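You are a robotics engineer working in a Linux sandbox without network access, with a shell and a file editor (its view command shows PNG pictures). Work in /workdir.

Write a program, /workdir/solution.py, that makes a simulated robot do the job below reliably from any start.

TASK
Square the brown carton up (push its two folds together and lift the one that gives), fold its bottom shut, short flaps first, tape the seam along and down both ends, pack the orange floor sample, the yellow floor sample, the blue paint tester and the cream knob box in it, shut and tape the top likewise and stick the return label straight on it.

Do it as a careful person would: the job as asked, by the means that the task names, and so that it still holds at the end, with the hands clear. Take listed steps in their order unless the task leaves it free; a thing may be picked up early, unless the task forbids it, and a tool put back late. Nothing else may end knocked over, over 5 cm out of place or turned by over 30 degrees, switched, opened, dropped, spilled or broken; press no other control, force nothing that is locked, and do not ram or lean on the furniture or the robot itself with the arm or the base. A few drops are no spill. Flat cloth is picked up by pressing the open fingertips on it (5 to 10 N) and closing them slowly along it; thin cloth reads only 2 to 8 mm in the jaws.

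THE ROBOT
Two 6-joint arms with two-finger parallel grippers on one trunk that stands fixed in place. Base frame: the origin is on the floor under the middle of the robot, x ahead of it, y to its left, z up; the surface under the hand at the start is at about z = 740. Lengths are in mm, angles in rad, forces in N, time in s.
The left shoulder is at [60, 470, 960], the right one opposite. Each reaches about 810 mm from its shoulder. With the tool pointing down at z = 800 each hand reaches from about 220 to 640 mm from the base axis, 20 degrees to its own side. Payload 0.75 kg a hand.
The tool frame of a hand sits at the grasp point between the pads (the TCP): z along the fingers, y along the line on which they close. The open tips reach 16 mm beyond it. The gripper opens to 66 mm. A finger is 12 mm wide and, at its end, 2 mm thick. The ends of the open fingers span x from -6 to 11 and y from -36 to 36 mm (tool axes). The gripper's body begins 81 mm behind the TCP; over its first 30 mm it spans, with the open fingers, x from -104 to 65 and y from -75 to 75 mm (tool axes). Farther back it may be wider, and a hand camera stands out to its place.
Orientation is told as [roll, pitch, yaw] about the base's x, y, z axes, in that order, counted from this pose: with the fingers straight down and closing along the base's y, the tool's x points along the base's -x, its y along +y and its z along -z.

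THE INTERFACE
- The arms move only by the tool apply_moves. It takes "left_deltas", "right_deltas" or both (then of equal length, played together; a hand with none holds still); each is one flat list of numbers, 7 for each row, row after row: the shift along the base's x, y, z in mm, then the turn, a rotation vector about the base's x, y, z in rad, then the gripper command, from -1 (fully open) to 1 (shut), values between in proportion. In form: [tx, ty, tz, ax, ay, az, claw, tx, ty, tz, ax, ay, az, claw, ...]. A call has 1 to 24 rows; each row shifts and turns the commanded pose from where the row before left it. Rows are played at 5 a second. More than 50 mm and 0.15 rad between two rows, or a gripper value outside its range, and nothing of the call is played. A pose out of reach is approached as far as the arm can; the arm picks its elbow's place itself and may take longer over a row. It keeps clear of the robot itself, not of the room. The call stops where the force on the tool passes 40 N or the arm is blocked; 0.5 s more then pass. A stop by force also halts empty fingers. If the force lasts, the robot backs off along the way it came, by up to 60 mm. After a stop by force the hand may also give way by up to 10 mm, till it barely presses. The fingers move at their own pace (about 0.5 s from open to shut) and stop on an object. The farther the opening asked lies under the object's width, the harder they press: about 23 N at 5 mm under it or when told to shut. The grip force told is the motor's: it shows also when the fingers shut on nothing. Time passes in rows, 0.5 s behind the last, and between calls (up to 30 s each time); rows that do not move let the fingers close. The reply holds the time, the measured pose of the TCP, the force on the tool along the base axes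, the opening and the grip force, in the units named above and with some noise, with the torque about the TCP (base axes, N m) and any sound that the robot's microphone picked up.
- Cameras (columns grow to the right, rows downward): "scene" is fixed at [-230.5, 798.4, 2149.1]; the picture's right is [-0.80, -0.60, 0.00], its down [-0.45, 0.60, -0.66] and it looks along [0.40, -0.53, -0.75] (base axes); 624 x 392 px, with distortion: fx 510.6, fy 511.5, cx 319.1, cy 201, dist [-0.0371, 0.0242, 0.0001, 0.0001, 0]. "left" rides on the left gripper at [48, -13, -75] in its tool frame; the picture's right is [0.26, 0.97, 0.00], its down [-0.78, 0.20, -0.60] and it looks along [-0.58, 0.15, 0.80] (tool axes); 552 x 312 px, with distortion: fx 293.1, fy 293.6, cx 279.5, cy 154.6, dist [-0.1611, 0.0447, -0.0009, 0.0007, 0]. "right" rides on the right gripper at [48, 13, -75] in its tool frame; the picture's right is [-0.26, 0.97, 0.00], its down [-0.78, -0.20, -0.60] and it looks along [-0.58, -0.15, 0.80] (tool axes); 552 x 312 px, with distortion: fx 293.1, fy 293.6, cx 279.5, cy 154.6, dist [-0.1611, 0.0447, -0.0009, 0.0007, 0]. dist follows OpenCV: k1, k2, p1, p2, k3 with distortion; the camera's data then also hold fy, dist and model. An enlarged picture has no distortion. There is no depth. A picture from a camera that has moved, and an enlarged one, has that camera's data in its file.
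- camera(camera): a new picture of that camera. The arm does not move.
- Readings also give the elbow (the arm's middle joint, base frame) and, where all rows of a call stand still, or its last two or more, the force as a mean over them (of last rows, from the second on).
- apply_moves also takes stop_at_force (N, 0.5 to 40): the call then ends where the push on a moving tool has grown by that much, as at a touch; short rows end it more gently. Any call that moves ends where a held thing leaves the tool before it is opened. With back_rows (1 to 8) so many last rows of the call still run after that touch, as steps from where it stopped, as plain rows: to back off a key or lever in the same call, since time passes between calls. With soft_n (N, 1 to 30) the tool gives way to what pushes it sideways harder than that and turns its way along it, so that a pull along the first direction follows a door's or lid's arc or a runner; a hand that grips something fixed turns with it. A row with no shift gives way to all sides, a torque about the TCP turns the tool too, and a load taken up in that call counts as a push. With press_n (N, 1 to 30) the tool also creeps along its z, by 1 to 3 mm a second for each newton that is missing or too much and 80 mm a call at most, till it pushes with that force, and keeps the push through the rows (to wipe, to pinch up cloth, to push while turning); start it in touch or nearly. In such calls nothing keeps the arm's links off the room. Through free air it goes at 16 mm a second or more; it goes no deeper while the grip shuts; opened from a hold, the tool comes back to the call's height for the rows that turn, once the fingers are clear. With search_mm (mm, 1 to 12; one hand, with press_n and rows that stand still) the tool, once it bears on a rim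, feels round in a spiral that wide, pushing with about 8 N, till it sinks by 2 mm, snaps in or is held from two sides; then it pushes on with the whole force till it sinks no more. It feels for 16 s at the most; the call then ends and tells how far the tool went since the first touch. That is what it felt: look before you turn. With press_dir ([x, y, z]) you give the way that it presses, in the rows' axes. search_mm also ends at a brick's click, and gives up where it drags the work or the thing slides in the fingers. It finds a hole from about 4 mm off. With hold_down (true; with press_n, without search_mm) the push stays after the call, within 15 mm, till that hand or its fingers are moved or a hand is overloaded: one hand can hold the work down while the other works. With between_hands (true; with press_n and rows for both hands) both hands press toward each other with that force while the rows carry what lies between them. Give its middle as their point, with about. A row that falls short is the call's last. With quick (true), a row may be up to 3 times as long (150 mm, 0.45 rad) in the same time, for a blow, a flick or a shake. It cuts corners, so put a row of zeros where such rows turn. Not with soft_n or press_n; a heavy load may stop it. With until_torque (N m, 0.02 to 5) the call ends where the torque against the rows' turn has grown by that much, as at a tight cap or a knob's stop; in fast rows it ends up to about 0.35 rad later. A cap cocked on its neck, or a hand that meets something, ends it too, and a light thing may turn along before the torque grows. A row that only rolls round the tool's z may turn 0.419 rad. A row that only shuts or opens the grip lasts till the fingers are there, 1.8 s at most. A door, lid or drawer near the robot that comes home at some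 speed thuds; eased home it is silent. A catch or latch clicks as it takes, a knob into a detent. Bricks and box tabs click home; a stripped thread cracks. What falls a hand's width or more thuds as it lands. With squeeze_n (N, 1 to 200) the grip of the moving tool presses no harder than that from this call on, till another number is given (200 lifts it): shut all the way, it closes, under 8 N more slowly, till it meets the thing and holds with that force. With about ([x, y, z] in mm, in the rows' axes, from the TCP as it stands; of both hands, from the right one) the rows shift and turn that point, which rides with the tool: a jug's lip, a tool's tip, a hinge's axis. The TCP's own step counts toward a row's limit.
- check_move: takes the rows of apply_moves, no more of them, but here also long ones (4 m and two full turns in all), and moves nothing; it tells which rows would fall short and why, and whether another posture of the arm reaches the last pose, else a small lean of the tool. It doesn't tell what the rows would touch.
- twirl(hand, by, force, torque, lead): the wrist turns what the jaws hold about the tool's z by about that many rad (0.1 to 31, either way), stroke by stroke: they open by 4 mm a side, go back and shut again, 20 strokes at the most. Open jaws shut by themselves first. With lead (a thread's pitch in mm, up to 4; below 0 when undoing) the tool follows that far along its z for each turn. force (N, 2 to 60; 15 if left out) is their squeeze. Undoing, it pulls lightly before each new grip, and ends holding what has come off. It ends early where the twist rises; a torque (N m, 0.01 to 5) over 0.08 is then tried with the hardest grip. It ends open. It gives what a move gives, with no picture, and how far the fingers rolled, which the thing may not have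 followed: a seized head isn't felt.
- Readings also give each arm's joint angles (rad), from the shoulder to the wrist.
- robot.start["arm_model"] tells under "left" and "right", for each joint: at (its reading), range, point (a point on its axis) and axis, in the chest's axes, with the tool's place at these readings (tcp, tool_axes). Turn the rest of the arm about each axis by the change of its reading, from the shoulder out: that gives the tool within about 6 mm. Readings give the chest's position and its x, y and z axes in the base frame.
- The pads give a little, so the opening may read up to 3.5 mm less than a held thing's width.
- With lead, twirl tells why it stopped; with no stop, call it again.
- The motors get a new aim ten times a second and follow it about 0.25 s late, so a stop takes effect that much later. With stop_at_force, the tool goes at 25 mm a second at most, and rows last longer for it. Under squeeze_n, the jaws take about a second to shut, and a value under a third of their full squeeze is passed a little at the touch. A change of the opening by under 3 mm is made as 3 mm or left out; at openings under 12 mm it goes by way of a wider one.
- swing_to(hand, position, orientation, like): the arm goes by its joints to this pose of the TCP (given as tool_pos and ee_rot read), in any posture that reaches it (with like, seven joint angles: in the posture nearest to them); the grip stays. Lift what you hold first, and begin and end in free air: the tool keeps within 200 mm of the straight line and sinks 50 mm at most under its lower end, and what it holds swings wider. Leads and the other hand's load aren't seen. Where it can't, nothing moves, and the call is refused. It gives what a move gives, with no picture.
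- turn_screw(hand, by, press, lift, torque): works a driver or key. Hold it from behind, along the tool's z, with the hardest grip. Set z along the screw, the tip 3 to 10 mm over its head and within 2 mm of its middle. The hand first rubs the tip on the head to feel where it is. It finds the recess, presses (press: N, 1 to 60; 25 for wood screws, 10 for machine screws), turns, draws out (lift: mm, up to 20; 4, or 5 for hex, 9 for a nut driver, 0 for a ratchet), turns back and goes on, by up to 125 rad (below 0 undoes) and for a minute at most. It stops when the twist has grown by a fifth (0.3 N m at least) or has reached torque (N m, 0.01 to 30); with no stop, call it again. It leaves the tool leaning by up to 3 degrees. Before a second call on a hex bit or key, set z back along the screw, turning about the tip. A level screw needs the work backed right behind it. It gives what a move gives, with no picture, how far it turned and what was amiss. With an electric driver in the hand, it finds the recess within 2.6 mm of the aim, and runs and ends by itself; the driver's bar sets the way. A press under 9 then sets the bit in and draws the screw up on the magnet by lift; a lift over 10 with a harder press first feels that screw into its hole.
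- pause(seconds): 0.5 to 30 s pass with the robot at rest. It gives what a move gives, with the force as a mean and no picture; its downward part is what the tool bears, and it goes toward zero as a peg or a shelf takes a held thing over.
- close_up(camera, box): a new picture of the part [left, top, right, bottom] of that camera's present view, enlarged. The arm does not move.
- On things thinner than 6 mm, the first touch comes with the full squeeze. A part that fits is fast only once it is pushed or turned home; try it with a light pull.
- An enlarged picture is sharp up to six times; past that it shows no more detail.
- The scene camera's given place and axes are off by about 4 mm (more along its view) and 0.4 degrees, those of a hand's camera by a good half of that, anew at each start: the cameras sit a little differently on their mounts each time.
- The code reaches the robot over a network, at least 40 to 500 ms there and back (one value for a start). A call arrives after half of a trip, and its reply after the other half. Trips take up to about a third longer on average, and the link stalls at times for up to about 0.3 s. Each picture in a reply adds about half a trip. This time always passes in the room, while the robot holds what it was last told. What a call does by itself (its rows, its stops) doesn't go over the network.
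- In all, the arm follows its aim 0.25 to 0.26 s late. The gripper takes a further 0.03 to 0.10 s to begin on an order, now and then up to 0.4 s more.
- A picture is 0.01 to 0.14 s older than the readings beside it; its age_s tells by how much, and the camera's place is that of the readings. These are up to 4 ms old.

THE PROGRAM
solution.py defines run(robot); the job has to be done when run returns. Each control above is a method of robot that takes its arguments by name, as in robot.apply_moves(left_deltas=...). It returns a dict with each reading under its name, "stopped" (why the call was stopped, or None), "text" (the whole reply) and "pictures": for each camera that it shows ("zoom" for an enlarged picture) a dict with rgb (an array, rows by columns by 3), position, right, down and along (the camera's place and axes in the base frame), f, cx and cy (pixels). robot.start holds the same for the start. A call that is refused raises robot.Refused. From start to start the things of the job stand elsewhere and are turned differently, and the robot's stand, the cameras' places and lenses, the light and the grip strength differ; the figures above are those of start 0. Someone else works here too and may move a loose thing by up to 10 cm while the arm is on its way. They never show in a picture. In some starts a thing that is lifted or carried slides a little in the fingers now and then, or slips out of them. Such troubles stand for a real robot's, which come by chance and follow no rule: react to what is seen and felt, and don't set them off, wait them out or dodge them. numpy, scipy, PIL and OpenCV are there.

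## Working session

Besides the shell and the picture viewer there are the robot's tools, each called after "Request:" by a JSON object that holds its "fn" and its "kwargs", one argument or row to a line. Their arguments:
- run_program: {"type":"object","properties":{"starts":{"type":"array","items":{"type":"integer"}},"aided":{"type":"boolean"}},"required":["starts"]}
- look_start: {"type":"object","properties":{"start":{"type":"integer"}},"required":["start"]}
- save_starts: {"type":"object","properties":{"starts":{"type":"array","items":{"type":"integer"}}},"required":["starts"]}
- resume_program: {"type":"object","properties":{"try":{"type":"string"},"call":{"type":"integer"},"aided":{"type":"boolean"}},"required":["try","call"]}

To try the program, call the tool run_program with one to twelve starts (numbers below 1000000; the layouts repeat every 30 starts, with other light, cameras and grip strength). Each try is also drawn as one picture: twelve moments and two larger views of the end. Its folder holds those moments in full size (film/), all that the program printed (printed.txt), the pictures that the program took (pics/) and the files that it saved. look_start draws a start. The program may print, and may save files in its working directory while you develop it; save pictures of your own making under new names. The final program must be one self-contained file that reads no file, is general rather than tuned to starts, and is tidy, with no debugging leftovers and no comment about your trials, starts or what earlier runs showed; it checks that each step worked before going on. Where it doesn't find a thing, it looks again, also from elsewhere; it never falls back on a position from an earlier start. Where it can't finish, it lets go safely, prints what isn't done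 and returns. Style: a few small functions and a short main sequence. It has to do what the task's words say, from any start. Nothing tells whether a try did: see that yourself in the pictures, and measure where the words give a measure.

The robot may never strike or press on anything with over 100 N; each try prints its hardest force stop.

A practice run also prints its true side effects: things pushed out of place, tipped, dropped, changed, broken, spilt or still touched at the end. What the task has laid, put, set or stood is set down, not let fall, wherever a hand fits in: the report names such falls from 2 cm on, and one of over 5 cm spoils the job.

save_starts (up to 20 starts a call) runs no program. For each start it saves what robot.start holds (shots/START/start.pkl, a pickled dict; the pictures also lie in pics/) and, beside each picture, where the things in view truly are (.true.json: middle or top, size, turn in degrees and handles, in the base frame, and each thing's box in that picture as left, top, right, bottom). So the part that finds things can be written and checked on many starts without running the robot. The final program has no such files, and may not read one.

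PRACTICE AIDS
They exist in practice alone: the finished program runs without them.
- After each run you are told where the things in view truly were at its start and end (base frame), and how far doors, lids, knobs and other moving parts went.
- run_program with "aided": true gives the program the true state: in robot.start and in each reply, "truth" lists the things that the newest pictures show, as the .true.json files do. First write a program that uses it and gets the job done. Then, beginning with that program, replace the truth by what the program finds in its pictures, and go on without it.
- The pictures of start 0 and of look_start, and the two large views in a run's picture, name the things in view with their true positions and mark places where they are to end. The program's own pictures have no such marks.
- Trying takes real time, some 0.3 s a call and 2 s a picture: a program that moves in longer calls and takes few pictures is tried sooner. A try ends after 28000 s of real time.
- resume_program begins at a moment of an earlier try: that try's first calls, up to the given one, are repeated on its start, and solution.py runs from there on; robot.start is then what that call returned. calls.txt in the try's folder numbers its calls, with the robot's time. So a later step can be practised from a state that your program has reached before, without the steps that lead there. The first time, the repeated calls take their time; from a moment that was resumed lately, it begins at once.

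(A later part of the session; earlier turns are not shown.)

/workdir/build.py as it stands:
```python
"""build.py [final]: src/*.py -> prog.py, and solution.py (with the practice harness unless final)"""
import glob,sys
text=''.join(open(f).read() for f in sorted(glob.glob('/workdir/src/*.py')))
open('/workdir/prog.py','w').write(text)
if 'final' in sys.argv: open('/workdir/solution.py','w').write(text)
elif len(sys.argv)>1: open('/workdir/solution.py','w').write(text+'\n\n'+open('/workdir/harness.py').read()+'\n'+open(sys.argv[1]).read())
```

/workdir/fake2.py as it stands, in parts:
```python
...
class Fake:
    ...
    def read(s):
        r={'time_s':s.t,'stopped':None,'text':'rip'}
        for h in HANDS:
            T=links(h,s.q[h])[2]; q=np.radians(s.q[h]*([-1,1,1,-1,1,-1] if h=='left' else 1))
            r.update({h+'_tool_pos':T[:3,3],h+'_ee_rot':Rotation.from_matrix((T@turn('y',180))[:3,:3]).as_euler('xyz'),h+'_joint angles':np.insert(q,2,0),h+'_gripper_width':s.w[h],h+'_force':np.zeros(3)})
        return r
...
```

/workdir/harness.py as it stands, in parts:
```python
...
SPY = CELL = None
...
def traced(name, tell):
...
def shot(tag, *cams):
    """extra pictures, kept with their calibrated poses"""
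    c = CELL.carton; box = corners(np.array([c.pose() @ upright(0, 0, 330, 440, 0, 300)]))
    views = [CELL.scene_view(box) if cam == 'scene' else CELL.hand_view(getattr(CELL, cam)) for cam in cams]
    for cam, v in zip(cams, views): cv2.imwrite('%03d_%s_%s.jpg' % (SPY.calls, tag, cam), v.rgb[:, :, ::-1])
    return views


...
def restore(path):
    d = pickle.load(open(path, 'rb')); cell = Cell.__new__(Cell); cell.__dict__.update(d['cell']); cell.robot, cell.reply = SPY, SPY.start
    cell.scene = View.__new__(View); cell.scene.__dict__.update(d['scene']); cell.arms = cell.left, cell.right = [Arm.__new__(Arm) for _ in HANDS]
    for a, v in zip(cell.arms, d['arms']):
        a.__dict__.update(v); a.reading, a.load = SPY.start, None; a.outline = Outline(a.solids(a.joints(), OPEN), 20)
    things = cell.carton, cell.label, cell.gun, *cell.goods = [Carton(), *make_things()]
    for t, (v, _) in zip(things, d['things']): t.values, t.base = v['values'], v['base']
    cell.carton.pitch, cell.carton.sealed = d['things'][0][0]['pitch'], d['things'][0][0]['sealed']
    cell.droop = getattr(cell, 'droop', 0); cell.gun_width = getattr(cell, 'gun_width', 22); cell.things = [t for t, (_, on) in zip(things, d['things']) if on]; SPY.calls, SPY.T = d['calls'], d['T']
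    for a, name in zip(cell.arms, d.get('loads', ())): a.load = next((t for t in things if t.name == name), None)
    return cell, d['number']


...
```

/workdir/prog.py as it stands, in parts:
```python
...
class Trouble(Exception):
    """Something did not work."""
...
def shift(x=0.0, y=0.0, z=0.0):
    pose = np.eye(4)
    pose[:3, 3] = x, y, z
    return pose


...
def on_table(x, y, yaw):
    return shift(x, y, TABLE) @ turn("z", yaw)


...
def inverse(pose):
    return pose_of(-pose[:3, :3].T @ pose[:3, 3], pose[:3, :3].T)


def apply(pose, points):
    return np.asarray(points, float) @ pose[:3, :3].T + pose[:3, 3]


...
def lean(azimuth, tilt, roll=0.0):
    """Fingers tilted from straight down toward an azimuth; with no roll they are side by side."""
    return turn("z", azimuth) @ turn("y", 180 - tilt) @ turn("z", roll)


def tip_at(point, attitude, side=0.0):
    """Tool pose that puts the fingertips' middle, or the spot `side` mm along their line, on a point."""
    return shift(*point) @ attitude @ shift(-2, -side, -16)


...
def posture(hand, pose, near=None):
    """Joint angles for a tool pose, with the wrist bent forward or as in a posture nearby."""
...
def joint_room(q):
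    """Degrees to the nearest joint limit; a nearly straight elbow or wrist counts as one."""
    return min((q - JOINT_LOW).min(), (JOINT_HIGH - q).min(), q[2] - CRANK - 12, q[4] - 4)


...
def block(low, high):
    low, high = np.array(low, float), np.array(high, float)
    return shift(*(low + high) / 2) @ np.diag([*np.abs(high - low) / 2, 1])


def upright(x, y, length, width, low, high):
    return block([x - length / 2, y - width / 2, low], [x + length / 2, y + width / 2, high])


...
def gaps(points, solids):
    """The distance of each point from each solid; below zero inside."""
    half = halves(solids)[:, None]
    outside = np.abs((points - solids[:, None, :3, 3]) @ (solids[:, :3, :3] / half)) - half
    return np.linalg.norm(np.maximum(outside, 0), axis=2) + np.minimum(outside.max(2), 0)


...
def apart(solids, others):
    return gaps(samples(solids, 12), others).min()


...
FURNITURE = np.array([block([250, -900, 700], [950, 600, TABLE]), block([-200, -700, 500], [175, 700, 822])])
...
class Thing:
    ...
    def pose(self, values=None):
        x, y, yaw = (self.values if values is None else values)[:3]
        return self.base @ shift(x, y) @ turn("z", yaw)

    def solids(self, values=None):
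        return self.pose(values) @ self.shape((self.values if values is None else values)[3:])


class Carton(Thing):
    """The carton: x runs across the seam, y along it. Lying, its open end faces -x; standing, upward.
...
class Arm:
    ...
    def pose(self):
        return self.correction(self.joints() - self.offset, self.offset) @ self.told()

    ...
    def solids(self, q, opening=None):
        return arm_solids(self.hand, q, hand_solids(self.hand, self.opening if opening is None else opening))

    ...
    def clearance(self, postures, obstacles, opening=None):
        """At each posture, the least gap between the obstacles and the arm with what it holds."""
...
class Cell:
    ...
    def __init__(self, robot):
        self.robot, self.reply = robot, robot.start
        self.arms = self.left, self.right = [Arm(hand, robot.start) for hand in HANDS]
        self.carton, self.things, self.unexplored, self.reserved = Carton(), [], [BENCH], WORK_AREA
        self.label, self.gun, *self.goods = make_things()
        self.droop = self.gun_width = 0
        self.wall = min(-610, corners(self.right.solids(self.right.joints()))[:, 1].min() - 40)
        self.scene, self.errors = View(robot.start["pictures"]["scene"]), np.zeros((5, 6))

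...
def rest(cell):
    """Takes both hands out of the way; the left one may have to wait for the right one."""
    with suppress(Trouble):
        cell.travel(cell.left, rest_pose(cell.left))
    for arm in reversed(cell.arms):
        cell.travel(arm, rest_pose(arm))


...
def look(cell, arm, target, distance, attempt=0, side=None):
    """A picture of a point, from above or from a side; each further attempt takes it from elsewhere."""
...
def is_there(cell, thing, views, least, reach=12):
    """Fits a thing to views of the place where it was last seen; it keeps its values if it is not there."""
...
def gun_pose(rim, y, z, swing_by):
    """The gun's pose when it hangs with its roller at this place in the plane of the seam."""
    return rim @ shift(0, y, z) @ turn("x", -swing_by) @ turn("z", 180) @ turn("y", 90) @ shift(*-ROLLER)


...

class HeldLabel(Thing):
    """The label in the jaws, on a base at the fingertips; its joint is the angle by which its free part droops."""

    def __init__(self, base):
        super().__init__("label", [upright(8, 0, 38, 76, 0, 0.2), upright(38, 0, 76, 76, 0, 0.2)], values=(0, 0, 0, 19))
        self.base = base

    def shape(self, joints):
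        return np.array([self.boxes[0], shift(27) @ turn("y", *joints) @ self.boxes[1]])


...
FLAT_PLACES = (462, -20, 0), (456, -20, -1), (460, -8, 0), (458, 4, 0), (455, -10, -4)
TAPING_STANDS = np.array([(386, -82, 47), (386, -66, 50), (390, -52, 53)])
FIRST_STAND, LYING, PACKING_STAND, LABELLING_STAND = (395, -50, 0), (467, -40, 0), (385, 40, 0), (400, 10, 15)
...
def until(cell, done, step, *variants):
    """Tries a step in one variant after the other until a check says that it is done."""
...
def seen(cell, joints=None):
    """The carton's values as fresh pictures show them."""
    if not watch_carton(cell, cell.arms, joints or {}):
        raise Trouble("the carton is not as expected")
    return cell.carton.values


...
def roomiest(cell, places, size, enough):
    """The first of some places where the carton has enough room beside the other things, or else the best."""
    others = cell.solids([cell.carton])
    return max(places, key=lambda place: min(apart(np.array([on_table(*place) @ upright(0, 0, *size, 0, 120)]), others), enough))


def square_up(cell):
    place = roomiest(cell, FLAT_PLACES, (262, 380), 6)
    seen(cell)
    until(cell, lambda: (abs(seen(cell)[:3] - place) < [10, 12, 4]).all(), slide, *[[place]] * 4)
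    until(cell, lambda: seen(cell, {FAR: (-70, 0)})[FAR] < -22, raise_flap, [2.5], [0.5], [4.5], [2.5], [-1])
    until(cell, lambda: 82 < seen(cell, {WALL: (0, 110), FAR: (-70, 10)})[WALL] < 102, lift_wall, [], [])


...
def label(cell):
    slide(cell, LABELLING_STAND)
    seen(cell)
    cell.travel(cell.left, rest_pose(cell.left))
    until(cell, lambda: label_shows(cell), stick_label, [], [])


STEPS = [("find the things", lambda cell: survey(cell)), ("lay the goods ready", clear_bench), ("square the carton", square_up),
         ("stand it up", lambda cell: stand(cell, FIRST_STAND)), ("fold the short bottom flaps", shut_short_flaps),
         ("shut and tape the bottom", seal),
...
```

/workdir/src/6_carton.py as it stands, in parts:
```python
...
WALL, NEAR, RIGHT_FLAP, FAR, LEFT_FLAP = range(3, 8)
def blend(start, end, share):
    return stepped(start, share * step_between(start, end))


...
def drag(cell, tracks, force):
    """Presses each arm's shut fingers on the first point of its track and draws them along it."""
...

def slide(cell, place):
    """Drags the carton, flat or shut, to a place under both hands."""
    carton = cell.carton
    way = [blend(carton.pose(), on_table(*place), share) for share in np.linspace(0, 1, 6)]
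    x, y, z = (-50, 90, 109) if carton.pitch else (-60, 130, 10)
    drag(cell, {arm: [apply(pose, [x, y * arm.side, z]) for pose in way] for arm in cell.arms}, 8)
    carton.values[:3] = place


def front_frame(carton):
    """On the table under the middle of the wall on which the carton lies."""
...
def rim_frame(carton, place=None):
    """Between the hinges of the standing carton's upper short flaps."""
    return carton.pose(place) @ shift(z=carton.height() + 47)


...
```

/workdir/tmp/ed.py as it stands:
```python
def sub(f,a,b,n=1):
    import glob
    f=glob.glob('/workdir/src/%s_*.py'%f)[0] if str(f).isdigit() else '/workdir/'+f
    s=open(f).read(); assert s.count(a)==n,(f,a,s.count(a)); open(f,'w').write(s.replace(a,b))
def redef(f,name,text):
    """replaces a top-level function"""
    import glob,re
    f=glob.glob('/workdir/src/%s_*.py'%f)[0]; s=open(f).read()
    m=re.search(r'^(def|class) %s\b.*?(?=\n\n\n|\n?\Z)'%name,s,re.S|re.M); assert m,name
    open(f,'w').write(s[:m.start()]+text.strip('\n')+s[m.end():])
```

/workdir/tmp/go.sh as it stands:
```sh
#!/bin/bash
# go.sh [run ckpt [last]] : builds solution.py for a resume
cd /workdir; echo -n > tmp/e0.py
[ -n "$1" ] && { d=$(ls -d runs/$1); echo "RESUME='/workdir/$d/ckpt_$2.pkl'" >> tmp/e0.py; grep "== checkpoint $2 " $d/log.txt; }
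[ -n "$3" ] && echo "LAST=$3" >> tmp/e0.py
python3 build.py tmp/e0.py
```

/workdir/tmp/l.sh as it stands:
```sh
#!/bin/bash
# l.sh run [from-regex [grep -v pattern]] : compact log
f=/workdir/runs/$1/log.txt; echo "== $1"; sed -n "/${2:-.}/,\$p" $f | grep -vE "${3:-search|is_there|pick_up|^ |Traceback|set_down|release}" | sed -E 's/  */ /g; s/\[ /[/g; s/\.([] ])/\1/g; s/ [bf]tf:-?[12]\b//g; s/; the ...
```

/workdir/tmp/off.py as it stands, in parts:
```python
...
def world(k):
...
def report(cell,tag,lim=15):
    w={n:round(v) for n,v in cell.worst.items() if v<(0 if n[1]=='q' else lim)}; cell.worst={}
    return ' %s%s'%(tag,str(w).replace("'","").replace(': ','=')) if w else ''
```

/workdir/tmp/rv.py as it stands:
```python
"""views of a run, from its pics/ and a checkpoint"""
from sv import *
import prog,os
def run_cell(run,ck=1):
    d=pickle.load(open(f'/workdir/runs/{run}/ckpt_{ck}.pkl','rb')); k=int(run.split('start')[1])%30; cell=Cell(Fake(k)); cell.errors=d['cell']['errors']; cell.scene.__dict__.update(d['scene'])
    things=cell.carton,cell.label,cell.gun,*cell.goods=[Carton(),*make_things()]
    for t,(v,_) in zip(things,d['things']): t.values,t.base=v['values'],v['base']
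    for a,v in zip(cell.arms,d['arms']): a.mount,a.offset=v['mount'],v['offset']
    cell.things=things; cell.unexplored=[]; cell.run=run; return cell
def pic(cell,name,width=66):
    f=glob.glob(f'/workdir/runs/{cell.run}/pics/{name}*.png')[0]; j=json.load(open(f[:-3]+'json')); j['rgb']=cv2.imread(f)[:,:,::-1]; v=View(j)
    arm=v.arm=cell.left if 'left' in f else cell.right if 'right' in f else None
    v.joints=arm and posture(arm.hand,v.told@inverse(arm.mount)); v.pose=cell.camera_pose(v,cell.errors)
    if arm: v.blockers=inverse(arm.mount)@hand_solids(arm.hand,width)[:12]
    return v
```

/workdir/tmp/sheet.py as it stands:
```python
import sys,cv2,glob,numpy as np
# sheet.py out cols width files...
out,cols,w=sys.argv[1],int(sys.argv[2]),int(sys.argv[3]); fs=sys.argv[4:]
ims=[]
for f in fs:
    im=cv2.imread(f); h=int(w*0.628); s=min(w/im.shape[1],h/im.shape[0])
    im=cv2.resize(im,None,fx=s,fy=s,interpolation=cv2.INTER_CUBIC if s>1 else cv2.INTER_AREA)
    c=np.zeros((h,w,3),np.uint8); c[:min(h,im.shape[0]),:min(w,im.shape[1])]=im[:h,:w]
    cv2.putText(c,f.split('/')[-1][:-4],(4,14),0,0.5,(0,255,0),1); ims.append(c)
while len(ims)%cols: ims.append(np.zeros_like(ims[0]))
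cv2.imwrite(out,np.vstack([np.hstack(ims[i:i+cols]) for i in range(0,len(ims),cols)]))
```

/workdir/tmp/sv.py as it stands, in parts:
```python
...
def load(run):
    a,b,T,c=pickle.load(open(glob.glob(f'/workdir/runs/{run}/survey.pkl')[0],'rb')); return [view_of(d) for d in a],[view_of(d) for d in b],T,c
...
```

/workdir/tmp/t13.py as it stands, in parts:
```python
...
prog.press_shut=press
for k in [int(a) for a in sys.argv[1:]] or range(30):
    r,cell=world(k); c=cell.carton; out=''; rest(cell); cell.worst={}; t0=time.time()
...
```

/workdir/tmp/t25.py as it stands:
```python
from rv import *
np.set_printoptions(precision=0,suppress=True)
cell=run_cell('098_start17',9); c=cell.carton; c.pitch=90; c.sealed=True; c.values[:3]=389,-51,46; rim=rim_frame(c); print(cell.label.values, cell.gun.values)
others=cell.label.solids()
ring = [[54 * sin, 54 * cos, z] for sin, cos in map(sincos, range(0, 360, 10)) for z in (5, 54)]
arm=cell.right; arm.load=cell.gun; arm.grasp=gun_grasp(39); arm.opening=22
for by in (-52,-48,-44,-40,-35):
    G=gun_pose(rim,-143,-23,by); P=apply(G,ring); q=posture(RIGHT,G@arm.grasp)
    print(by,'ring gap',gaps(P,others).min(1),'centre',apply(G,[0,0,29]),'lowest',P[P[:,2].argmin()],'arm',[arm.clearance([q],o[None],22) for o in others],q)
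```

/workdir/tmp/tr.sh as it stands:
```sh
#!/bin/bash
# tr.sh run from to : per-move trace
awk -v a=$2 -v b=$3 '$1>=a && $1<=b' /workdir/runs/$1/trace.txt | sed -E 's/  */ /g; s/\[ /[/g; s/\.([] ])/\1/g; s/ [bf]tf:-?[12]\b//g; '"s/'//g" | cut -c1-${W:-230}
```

```bash
cd /workdir/tmp; cat > t24.py <<'E'
from off import *
from prog import *
np.set_printoptions(precision=0,suppress=True,linewidth=200)
_,cell=world(27); L,R=cell.arms; P=cell.label.pose(); print(cell.label.values, cell.gun.values)
lip=np.array([cell.label.solids()[0], P@upright(26,0,120,118,66,75)])
for tilt in (50,56,62,68):
  for z in (18,25,32):
    out=[]
    for d in (-25,0,130):
        q=posture('right',P@tip_at([-25+d,0,z],lean(0,tilt,90)))
        out.append([joint_room(q),R.clearance([q],shift(max(d,0))@lip,1)[0],R.clearance([q],FURNITURE,1)[0],R.clearance([q],cell.gun.solids(),1)[0]])
    print(tilt,z,np.array(out).tolist().__repr__() if 0 else np.array(out).min(0))
for k in range(30):
    _,c=world(k); print(k,round(apart(c.label.solids()[1:],np.array([block([240,-200,700],[560,0,800])]))),end='; ')
E
timeout 200 python3 t24.py; python3 sheet.py s.png 2 560 $(ls ../runs/102_start27/pics/*right.png | sed -n '9,10p')
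```

```text
[ 541. -214.    2.] [ 598. -360.    0.]
50 18 [ 5. -0. 15. 11.]
50 25 [ 3.  0. 22. 18.]
50 32 [ 1.  2. 29. 25.]
56 18 [12.  3. 10.  1.]
56 25 [13.  1. 17.  8.]
56 32 [14.  0. 24. 15.]
62 18 [10.  9. -3. -6.]
62 25 [11.  4.  4. -2.]
62 32 [12.  4. 11.  5.]
68 18 [  8.  15. -15.  -9.]
68 25 [ 9. 10. -8. -5.]
68 32 [10.  9. -1. -5.]
0 118; 1 75; 2 74; 3 162; 4 129; 5 26; 6 159; 7 133; 8 153; 9 46; 10 127; 11 135; 12 56; 13 63; 14 113; 15 63; 16 114; 17 82; 18 139; 19 99; 20 63; 21 83; 22 164; 23 68; 24 113; 25 63; 26 89; 27 -44; 28 63; 29 142; 
```

View /workdir/tmp/s.png

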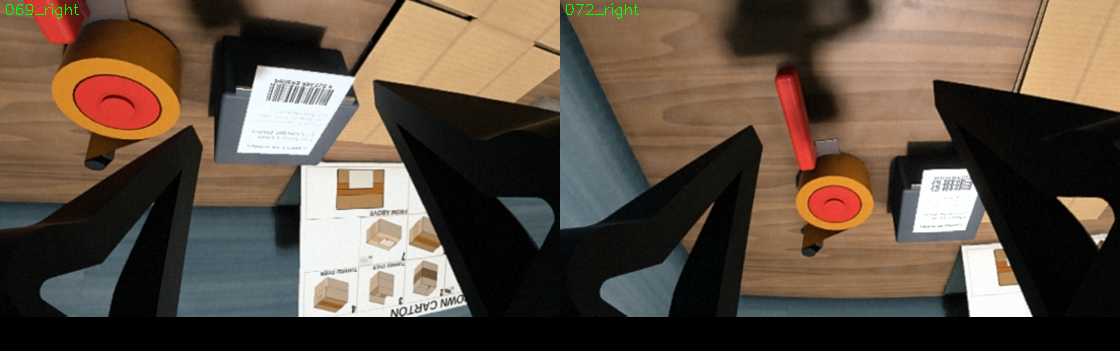

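```bash
cd /workdir/tmp; python3 - <<'E'
from ed import *
sub(9,'''def square_up(cell):
    place = roomiest(cell, FLAT_PLACES, (262, 380), 6)
    seen(cell)
    until(cell, lambda: (abs(seen(cell)[:3] - place) < [10, 12, 4]).all(), slide, *[[place]] * 4)
''','''def move_feeder(cell, place):
    until(cell, lambda: np.linalg.norm(cell.label.values[:2] - place[:2]) < 18, drag_feeder, *[[place]] * 4)


def square_up(cell):
    if apart(cell.label.solids()[1:], SQUARING_AREA) < 0:
        cell.feeder_home = cell.label.values.copy()
        move_feeder(cell, np.r_[680, cell.feeder_home[1:]])
    place = roomiest(cell, FLAT_PLACES, (262, 380), 6)
    seen(cell)
    until(cell, lambda: (abs(seen(cell)[:3] - place) < [10, 12, 4]).all(), slide, *[[place]] * 6)
''')
sub(9,'''stick_label, [], [])
''','''stick_label, [], [])
    if cell.feeder_home is not None:
        cell.label.boxes = cell.label.boxes[1:]
        move_feeder(cell, cell.feeder_home)
''')
sub(9,'''TAPING_STANDS =''','''SQUARING_AREA = np.array([block([240, -200, 700], [560, 200, 800])])
TAPING_STANDS =''')
sub(4,"self.droop = self.gun_width = 0","self.droop, self.gun_width, self.feeder_home = 0, 0, None")
redef(6,'slide','''
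def slide(cell, place):
    """Drags the carton, flat or shut, to a place under both hands, or as far toward it as 50 degrees of turn allow."""
    carton = cell.carton
    place = carton.values[:3] + (place - carton.values[:3]) * 50 / max(abs(place[2] - carton.values[2]), 50)
    way = [blend(carton.pose(), on_table(*place), share) for share in np.linspace(0, 1, 6)]
    x, y, z = (-50, 90, 109) if carton.pitch else (-60, 130, 10)
    drag(cell, {arm: [apply(pose, [x, y * arm.side, z]) for pose in way] for arm in cell.arms}, 8)
    carton.values[:3] = place
''')
sub(8,'''class HeldLabel(Thing):''','''def drag_feeder(cell, place):
    """Drags the label's feeder by its top toward a place, and sees where it has got to."""
    arm, feeder = cell.right, cell.label
    drag(cell, {arm: [apply(feeder.pose(values), [30, 0, 76]) for values in np.linspace(feeder.values, place, 6)]}, 8)
    feeder.values = (feeder.values + place) / 2
    views = [look(cell, arm, feeder.solids()[-1, :3, 3], 340, attempt) for attempt in range(2)]
    if not is_there(cell, feeder, views, 0.65, 85):
        raise Trouble("the label's feeder is not as expected")


class HeldLabel(Thing):''')
E
cd ..; cat >> harness.py <<'E'
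traced('drag_feeder', lambda r, cell, *a: (shot('feeder', 'scene') and '', cell.label.values, SPY.T.get('label feeder', {}).get('centre'), SPY.T.get('label feeder', {}).get('yaw'), SPY.T.get('return label', {}).get('centre')))
E
sed -i "s/cell.droop = getattr(cell, 'droop', 0);/cell.feeder_home = getattr(cell, 'feeder_home', None); cell.droop = getattr(cell, 'droop', 0);/" harness.py; tmp/go.sh 102_start27 2
```

```text
112/283 == checkpoint 2 after lay the goods ready 
```

Request:
{"fn": "resume_program", "kwargs": {
  "try": "102_start27",
  "call": 112,
  "aided": true
}}

```text
start 27: the program ran to its end; ended at 414 s after 66 calls; force stops 4, the hardest at 40 N; side effects: none; picture: runs/108_start27/film.png
truly, at the start (base frame, mm): brown carton middle [391.0, 2.0, 742.0], turned -1.0 degrees; orange floor sample middle [325.0, 256.0, 750.0], turned -179.0 degrees; brown carton inside top [390.0, -43.0, 823.0], turned -1.0 degrees; yellow floor sample middle [623.0, 254.0, 750.0], turned 110.0 degrees; blue paint tester middle [450.0, 260.0, 760.0], turned 142.0 degrees; cream knob box middle [539.0, 231.0, 759.0], turned -93.0 degrees; return label middle [541.0, -214.0, 815.0], turned -88.0 degrees; brown carton left bottom flap middle [359.0, -85.0, 748.0], turned to 0.0 degrees (shut 90.0, open 0.0); brown carton left top flap middle [363.0, 90.0, 748.0], turned to 0.0 degrees (shut 90.0, open 0.0); brown carton front bottom flap middle [390.0, -89.0, 742.0], turned to 0.0 degrees (shut 90.0, open 0.0); brown carton front top flap middle [393.0, 93.0, 742.0], turned to 0.0 degrees (shut 90.0, open 0.0); brown carton left wall middle [361.0, 3.0, 748.0], turned to 2.0 degrees (shut 90.0, open 0.0); brown carton back bottom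 flap middle [549.0, -93.0, 751.0], turned to 0.0 degrees (shut 90.0, open 0.0); label feeder middle [567.0, -213.0, 777.0], turned -88.0 degrees; brown carton back top flap middle [553.0, 90.0, 751.0], turned to 0.0 degrees (shut 90.0, open 0.0); brown carton back wall middle [551.0, -1.0, 751.0], turned to 178.0 degrees (shut 90.0, open 0.0)
truly, at the end (base frame, mm): brown carton middle [391.0, 2.0, 742.0], turned -1.0 degrees; orange floor sample middle [515.0, 368.0, 750.0], turned 180.0 degrees; brown carton inside top [390.0, -43.0, 823.0], turned -1.0 degrees; yellow floor sample middle [371.0, 367.0, 750.0], turned 179.0 degrees; blue paint tester middle [450.0, 260.0, 760.0], turned 142.0 degrees; cream knob box middle [611.0, 349.0, 759.0], turned -90.0 degrees; return label middle [541.0, -213.0, 815.0], turned -88.0 degrees; red tape gun middle [531.0, -375.0, 769.0], turned 7.0 degrees
truly, parts that move: brown carton left bottom flap turns from 90 (shut) to 0 (open) degrees: 0 at the start, 0 to 0 on the way, 0 at the end; brown carton left top flap turns from 90 (shut) to 0 (open) degrees: 0 at the start, 0 to 0 on the way, 0 at the end; brown carton front bottom flap turns from 90 (shut) to 0 (open) degrees: 0 at the start, 0 to 0 on the way, 0 at the end; brown carton front top flap turns from 90 (shut) to 0 (open) degrees: 0 at the start, 0 to 0 on the way, 0 at the end; brown carton left wall turns from 90 (shut) to 0 (open) degrees: 2 at the start, 2 to 2 on the way, 2 at the end; brown carton back bottom flap turns from 90 (shut) to 0 (open) degrees: 0 at the start, 0 to 0 on the way, 0 at the end; brown carton back top flap turns from 90 (shut) to 0 (open) degrees: 0 at the start, 0 to 0 on the way, 0 at the end; brown carton back wall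 turns from 90 (shut) to 0 (open) degrees: 178 at the start, 178 to 178 on the way, 178 at the end
STOP in square the carton drag feeder: a move was stopped (stopped in row 4 (right hand): the force on the tool passed its limit at 40 N (the readings are from after the stop); the commanded pose is now the measured one)
```

```bash
cd /workdir; W=190 tmp/l.sh 108_start27 . "search|pick_up|^ |release|roll|is_there (or|ye|kn|pa|ta)" | head -60
```

```text
== 108_start27
116/292 !! stopped in row 4 (right hand): the force on the tool passed its limit at 40 N ; the commanded pose is now the me ['drag:968', 'play:654']
116/292 drag_feeder TROUBLE a move was stopped (stopped in row 4 (right hand): the force on the tool passed its limit at 40 N )
127/318 let_go
133/331 !! stopped in row 4 (right hand): the force on the tool passed its limit at 40 N ; the commanded pose is now the me ['drag:968', 'play:654']
133/331 drag_feeder TROUBLE a move was stopped (stopped in row 4 (right hand): the force on the tool passed its limit at 40 N )
142/348 let_go
147/360 !! stopped in row 4 (right hand): the force on the tool passed its limit at 40 N ; the commanded pose is now the me ['drag:968', 'play:654']
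147/360 drag_feeder TROUBLE a move was stopped (stopped in row 4 (right hand): the force on the tool passed its limit at 40 N )
156/376 let_go
161/388 !! stopped in row 4 (right hand): the force on the tool passed its limit at 40 N ; the commanded pose is now the me ['drag:968', 'play:654']
161/388 drag_feeder TROUBLE a move was stopped (stopped in row 4 (right hand): the force on the tool passed its limit at 40 N )
170/404 let_go
170/404 STOP in square the carton Trouble('drag feeder: a move was stopped (stopped in row 4 (right hand): the force on the tool passed its limit at 40 N )') 
178/414 let_go
```

```bash
cd /workdir; tmp/tr.sh 108_start27 113 117 | cut -c1-150; tmp/tr.sh 102_start27 118 128 | cut -c1-210; python3 - <<'E'
import pickle,glob
for f in sorted(glob.glob('/workdir/runs/102_start27/*Carton.pkl')):
    T=pickle.load(open(f,'rb'))[1]; print(f[-14:],{k:(T[k]['centre'],T[k]['yaw']) for k in T if 'label' in k})
E
sed -n '113,117p' runs/108_start27/calls.txt | cut -c1-200; python3 tmp/sheet.py tmp/s.png 3 420 runs/108_start27/film/0[2-4]*
```

```text
113 [drag:964, travel:717] r err[-2 1 -7] w0.0 F[-8 -4 0] q[27 46 57 0 70 27] | [391 2 742] -1.0/0 lw:2
114 [drag:965, settle:676] r err[-0 -1 0] w0.0 F[0 1 2] q[27 47 59 -0 66 27] | [391 2 742] -1.0/0 lw:2
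115 [drag_feeder:1650, drag:966] r err[-2 -1 -3] w0.0 F[-1 -0 14] q[27 48 60 0 65 27] | [391 2 742] -1.0/0 lw:2
116 [drag_feeder:1650, drag:968] r err[0 0 0] w0.0 F[-5 -2 -1] q[27 47 60 0 62 21] | [391 2 742] -1.0/0 lw:2
117 [move_feeder:1812, let_go:1755] l err[1 -0 -1] w59.0 F[4 -1 1] q[-16 55 45 11 83 -108] | [391 2 742] -1.0/0 lw:2
118 [drag:964, travel:717] l err[-4 4 -4] w0.0 F[-3 6 1] q[-62 50 62 1 55 -45] | [391 2 742] -1.0/0 lw:2
119 [drag:964, travel:717] r err[-1 -2 -6] w0.0 F[-5 -4 2] q[37 54 64 -0 22 0] | [391 2 742] -1.0/0 lw:2
120 [drag:965, settle:676] l err[1 3 -1] w0.0 F[-1 0 2] q[-61 53 62 -0 53 -45] r err[-2 -1 0] w0.0 F[-6 -4 2] q[37 57 63 -0 19 -0] | [391 2 742] -1.0/0 lw:2
121 [drag:965, settle:676] l err[-0 -2 -1] w0.0 F[-4 7 2] q[-62 53 61 0 52 -45] r err[-1 0 -0] w0.0 F[-6 -6 2] q[37 57 63 -0 20 0] | [391 2 742] -1.0/0 lw:2
122 [drag:965, settle:676] l err[0 1 1] w0.0 F[-4 7 0] q[-61 53 61 0 53 -45] r err[1 -0 -0] w0.0 F[1 1 2] q[37 57 63 0 19 -1] | [391 2 742] -1.0/0 lw:2
123 [slide:979, drag:966] l err[-0 -1 -0] w0.0 F[2 -5 10] q[-61 54 62 -1 51 -45] r err[1 -1 3] w0.0 F[-10 -8 16] q[37 58 63 -1 19 1] | [391 1 742] -1.0/0 lw:2
125 [slide:979, drag:968] l err[-7 2 -2] w0.0 F[-8 4 8] q[-47 39 91 -0 43 -46] r err[-12 -7 -9] w0.0 F[5 5 -4] q[44 36 99 -1 41 44] | [464 120 742] -34.0/0 lw:2
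126 [slide:979, drag:970] l err[-3 1 -1] w0.0 F[-4 5 2] q[-46 39 90 -0 43 -46] r err[-9 -4 -4] w0.0 F[1 1 -3] q[44 35 99 -1 40 45] | [464 120 742] -34.0/0 lw:2
127 [slide:979, drag:971] l err[-1 -1 -2] w0.0 F[1 1 -4] q[-46 34 89 -0 50 -46] r err[-2 2 2] w0.0 F[0 1 -5] q[44 30 96 -1 47 45] | [464 120 742] -34.0/0 lw:2
117_Carton.pkl {'return label': ([541.0, -214.0, 815.0], -88.0), 'label feeder': ([567.0, -213.0, 777.0], -88.0)}
132_Carton.pkl {'return label': ([532.0, -227.0, 815.0], -78.0), 'label feeder': ([557.0, -222.0, 777.0], -78.0)}
137_Carton.pkl {'return label': ([532.0, -227.0, 815.0], -78.0), 'label feeder': ([557.0, -222.0, 777.0], -78.0)}
113 287.8 s apply_moves
114 289.2 s apply_moves
115 290.8 s apply_moves
116 292.3 s apply_moves
117 293.3 s apply_moves
```

```bash
cd /workdir/tmp; python3 ../build.py; python3 - <<'E'
s=open('t13.py').read()
head=s[:s.index('for k in [int')]
open('t25.py','w').write(head+'''
prog.label_grasp=lambda cell,base: inverse(base)@cell.right.goal
def fresh():
    r,cell=world(27); cell.gun.values[:]=569,-354,8
    for t,v in zip(cell.goods,((515,375,0),(371,375,0),(611,370,90),(690,330,0))): t.values[:]=v
    rest(cell); cell.worst={}; cell.but=[cell.carton]; return r,cell
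def attempt(tag,f):
    global out
    out=''
    try: f()
    except (Trouble,SystemError) as e:
        import traceback; out+=' [%s %s]'%(e,[f.name for f in traceback.extract_tb(sys.exc_info()[2])][2:])
    print(tag,out,flush=True)
def S(tag,f,*a):
    global out
    f(cell,*a); out+=report(cell,tag,8)
if __name__=='__main__':
  for p in eval(sys.argv[1]):
    r,cell=fresh(); c=cell.carton; c.values[:3]=p
    def go():
        global out
        out+='room %.0f'%apart(np.array([on_table(*p)@upright(0,0,262,380,0,120)]),cell.label.solids())
        S('slide',slide,np.array(p,float)); S('hook',raise_flap,2); c.values[FAR]=-38; S('lift',lift_wall); rest(cell); S('up',stand_up,FIRST_STAND); S('short',fold_short_flaps)
    attempt(p,go)
  for p in eval(sys.argv[2]):
    for sealed in (0,1):
        r,cell=fresh(); c=cell.carton; c.values[:4]=*(PACKING_STAND if sealed else FIRST_STAND),90; c.pitch,c.sealed=90,bool(sealed); c.values[[RIGHT_FLAP,LEFT_FLAP]]=90
        def go():
            global out
            S('long',fold_long_flaps,np.array(p)-[0,0,6*sealed]); rim=rim_frame(c)
            ring = [[54 * sin, 54 * cos, z] for sin, cos in map(sincos, range(0, 360, 10)) for z in (0, 54)]
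            out+=str([round(gaps(apply(gun_pose(rim,-140,-28,by),ring),np.array([cell.label.solids()[0],cell.label.pose()@upright(26,0,114,120,0,75)])).min()) for by in (-60,-52,-44,-40,-36,-32)])
            S('take',take_gun); S('start',start_tape); S('tape',run_tape,-44); S('end',end_tape); S('off',draw_off); S('put',put_gun_back); rest(cell)
            if sealed: S('slide2',slide,np.array((400,10,15.))); rest(cell); cell.but=[cell.label]; S('label',stick_label)
            else: S('lay',lay_down,LYING); rest(cell); S('up2',stand_up,PACKING_STAND)
        attempt((p,sealed),go)
''')
E
timeout 500 python3 t25.py "[(462,-20,0),(458,42,0),(458,42,6),(462,48,-5),(452,36,8)]" "[(386,-82,47),(390,-52,53)]"
```

```text
(462, -20, 0) room -30
(458, 42, 0) room 6 up{Lq5=-6}
(458, 42, 6) room 13 hook{Rq1=-2} up{Lplat=8, Lq5=-1}
(462, 48, -5) room 2 lift{Rplat=7, Rq5=-10} up{Lq5=-10}
(452, 36, 8) room 9 hook{Rq1=0} lift{Lplat=4} up{Lplat=-4}
((386, -82, 47), 0) [20, 37, 53, 61, 69, 77] start{Rlabel=3}
((386, -82, 47), 1)  long{Rlabel=0}[-36, -26, -19, -15, -8, 0] start{Rlabel=-19} tape{Rlabel=1} label{Rcarto=-1, Lcarto=-1}
((390, -52, 53), 0) [20, 37, 53, 61, 69, 77] start{Rlabel=2}
((390, -52, 53), 1)  long{Rlabel=0}[-37, -36, -24, -16, -8, 0] start{Rlabel=-34} tape{Rlabel=2} label{Rcarto=-1, Lcarto=-1}
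```

```bash
cd /workdir/tmp; sed -i 's/for sealed in (0,1):/for sealed in (1,):/; s/if sealed: S(.slide2.*/if sealed: pass/' t25.py; (timeout 280 python3 t25.py "[]" "[(386,-82,31),(370,-60,36),(386,-20,47),(386,10,53)]" > o1.txt &  timeout 280 python3 t25.py "[]" "[(365,-90,36),(386,-10,66),(400,0,76),(390,20,63)]" > o2.txt; wait); cat o1.txt o2.txt
```

```text
((386, -82, 31), 1) [10, 11, 12, 13, 13, 14] start{Rlabel=3, Rq4=-2} end{Rq2=-12} off{Rq2=-9, Rarm=7}
((370, -60, 36), 1) [-1, 0, -1, -1, -1, 0] start{Rlabel=1} tape{Rlabel=0} end{Rq2=-12} off{Rq2=-9, Rarm=6}
((386, -20, 47), 1)  long{Rlabel=0}[-31, -37, -24, -16, -8, 0] start{Rlabel=-33} tape{Rlabel=2} end{Rq2=-12} off{Rq2=-9}
((386, 10, 53), 1) [-37, -37, -24, -16, -8, 0] start{Rlabel=-34} tape{Lq4=-1} end{Rq2=-12} off{Rq2=-9}
((365, -90, 36), 1) [8, 9, 11, 13, 15, 16] end{Rq2=-12} off{Rq2=-10}
((386, -10, 66), 1)  long{Rq1=0, Lq3=-9, Rq2=-6, Lq5=-1}[-19, -23, -23, -16, -8, 0] take{Rq1=-26, Rlabel=-36} start{Rlabel=-23}
((400, 0, 76), 1)  long{Rlabel=-35, Rq1=-45, Rq2=-10, Lq3=-10, Lq5=-5}[27, 27, 27, 27, 27, 28] take{Rq1=-40, Rlabel=-31} [the tape does not take ['S', 'start_tape']]
((390, 20, 63), 1)  long{Lq4=-2, Rq1=-1, Lq3=-12, Rq2=-6}[-14, -14, -15, -10, -4, 1] take{Rq1=-26, Rlabel=-36} start{Rlabel=-11} tape{Lq4=-1} end{Rarm=7} off{Rarm=6}
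```

```bash
cd /workdir && wc -l src/*.py && cat src/9_main.py
```

```text
  134 src/1_poses.py
  156 src/2_solids.py
  217 src/3_sight.py
  247 src/4_arms.py
  181 src/5_survey.py
  290 src/6_carton.py
  207 src/7_goods.py
  298 src/8_tape.py
  182 src/9_main.py
 1912 total


# ---------------------------------------------------------------- the job

FLAPS = NEAR, RIGHT_FLAP, FAR, LEFT_FLAP
FLAT_PLACES = (462, -20, 0), (456, -20, -1), (460, -8, 0), (458, 4, 0), (455, -10, -4)
SQUARING_AREA = np.array([block([240, -200, 700], [560, 200, 800])])
TAPING_STANDS = np.array([(386, -82, 47), (386, -66, 50), (390, -52, 53)])
FIRST_STAND, LYING, PACKING_STAND, LABELLING_STAND = (395, -50, 0), (467, -40, 0), (385, 40, 0), (400, 10, 15)


def let_go(cell):
    """Sets down what the hands hold, opens them and takes them out of the way."""
    for arm in cell.arms:
        arm.load = arm.load if holds(arm) else None
        with suppress(Trouble):
            if arm.load is cell.gun:
                put_gun_back(cell)
            elif arm.load:
                set_down(cell, arm, arm.load.values)
        with suppress(Trouble):
            if arm.load:
                cell.go(arm, shift(z=TABLE - arm.goal[2, 3]) @ arm.goal, step=5, stop_at_force=12)
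            arm.load, pinching = None, arm.opening == 0 and arm.width() > 1
            cell.go(arm, arm.pose(), push=[0, 0, 0], step=8, free=False)
            cell.grip({arm: min(arm.width() + 20, OPEN)}, squeeze_n=200)
            if arm.clearance([arm.joints()], cell.obstacles(arm)) < 40:
                cell.go(arm, shift(z=10 if pinching else 50) @ arm.goal @ shift(z=-50 * pinching), step=12)
        arm.contact = TIP
    with suppress(Trouble):
        rest(cell)


def until(cell, done, step, *variants):
    """Tries a step in one variant after the other until a check says that it is done."""
    problem = "it did not take"
    for variant in variants:
        try:
            step(cell, *variant)
        except Trouble as trouble:
            problem = trouble
            let_go(cell)
        if done():
            return
    raise Trouble(f"{step.__name__.replace('_', ' ')}: {problem}")


def seen(cell, joints=None):
    """The carton's values as fresh pictures show them."""
    if not watch_carton(cell, cell.arms, joints or {}):
        raise Trouble("the carton is not as expected")
    return cell.carton.values


def clear_bench(cell):
    """Brings the goods out of the carton's way and into the left hand's reach, the easiest first."""
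    failures = {thing: 0 for thing in cell.goods if thing in cell.things}
    for _ in range(20):
        stages = {thing: difficulty(cell, thing) for thing in failures}
        cell.reserved = np.array([*WORK_AREA, *[corridor(cell, thing) for thing in stages if stages[thing] == 2]])
        waiting = [thing for thing in stages if not is_ready(cell, thing)]
        if not waiting:
            return
        thing = min(waiting, key=lambda thing: (failures[thing], stages[thing], -thing.values[1]))
        try:
            bring_on(cell, thing, stages[thing])
        except Trouble:
            failures[thing] += 1
            let_go(cell)
            search(cell, thing, cell.arms)
            rest(cell)
    raise Trouble("the goods could not be laid ready")


def roomiest(cell, places, size, enough):
    """The first of some places where the carton has enough room beside the other things, or else the best."""
    others = cell.solids([cell.carton])
    return max(places, key=lambda place: min(apart(np.array([on_table(*place) @ upright(0, 0, *size, 0, 120)]), others), enough))


def move_feeder(cell, place):
    until(cell, lambda: np.linalg.norm(cell.label.values[:2] - place[:2]) < 18, drag_feeder, *[[place]] * 4)


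def square_up(cell):
    if apart(cell.label.solids()[1:], SQUARING_AREA) < 0:
        cell.feeder_home = cell.label.values.copy()
        move_feeder(cell, np.r_[680, cell.feeder_home[1:]])
    place = roomiest(cell, FLAT_PLACES, (262, 380), 6)
    seen(cell)
    until(cell, lambda: (abs(seen(cell)[:3] - place) < [10, 12, 4]).all(), slide, *[[place]] * 6)
    until(cell, lambda: seen(cell, {FAR: (-70, 0)})[FAR] < -22, raise_flap, [2.5], [0.5], [4.5], [2.5], [-1])
    until(cell, lambda: 82 < seen(cell, {WALL: (0, 110), FAR: (-70, 10)})[WALL] < 102, lift_wall, [], [])


def stand(cell, place):
    def stands():
        seen(cell, {WALL: (80, 100), **{k: (-45 * (k == FAR) - 15, 20) for k in FLAPS}})
        return cell.carton.pitch

    until(cell, stands, stand_up, [place], [place])


def shut_short_flaps(cell):
    short = [RIGHT_FLAP, LEFT_FLAP]
    until(cell, lambda: seen(cell, {k: (40, 115) for k in short})[short].min() > 83, fold_short_flaps, [], [], [])


def shut_and_tape(cell):
    if cell.carton.values[[NEAR, FAR]].min() < 39:
        fold_long_flaps(cell, roomiest(cell, TAPING_STANDS - [0, 0, 6 * cell.carton.sealed], (166, 226), 20))
    else:
        shut_again(cell)
    watch_carton(cell, [cell.right], {}, 15, 6)
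    take_gun(cell)
    try:
        run_tape(cell, start_tape(cell))
        end_tape(cell)
    finally:
        draw_off(cell)
    put_gun_back(cell)


def is_taped(cell):
    shows = tape_shows(cell) if watch_carton(cell, cell.arms, {}) else np.zeros(1, bool)
    if shows[2:-2].sum() < 6:
        seen(cell, {NEAR: (-60, 90), FAR: (-60, 90)})
    return shows.all()


def seal(cell):
    until(cell, lambda: is_taped(cell), shut_and_tape, *[[]] * 5)


def turn_over(cell):
    lay_down(cell, LYING)
    seen(cell)
    stand(cell, PACKING_STAND)


def pack_one(cell, thing, lost):
    if lost:
        search(cell, thing, cell.arms)
        rest(cell)
        clear_bench(cell)
    cell.travel(cell.right, rest_pose(cell.right))
    stow(cell, thing)


def pack(cell):
    for thing in cell.goods:
        until(cell, lambda: thing not in cell.things, pack_one, [thing, False], *[[thing, True]] * 4)
        seen(cell)


def label(cell):
    slide(cell, LABELLING_STAND)
    seen(cell)
    cell.travel(cell.left, rest_pose(cell.left))
    until(cell, lambda: label_shows(cell), stick_label, [], [])
    if cell.feeder_home is not None:
        cell.label.boxes = cell.label.boxes[1:]
        move_feeder(cell, cell.feeder_home)


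STEPS = [("find the things", lambda cell: survey(cell)), ("lay the goods ready", clear_bench), ("square the carton", square_up),
         ("stand it up", lambda cell: stand(cell, FIRST_STAND)), ("fold the short bottom flaps", shut_short_flaps),
         ("shut and tape the bottom", seal),
         ("turn it over", turn_over), ("pack it", pack), ("fold the short top flaps", shut_short_flaps),
         ("shut and tape the top", seal),
         ("label it", label), ("clear the hands", rest)]


def run(robot):
    cell = Cell(robot)
    for number, (_, step) in enumerate(STEPS):
        try:
            step(cell)
        except (Trouble, robot.Refused) as trouble:
            print(f"Stopped, since {trouble}. Not done:", ", ".join(name for name, _ in STEPS[number:]))
            let_go(cell)
            return
```

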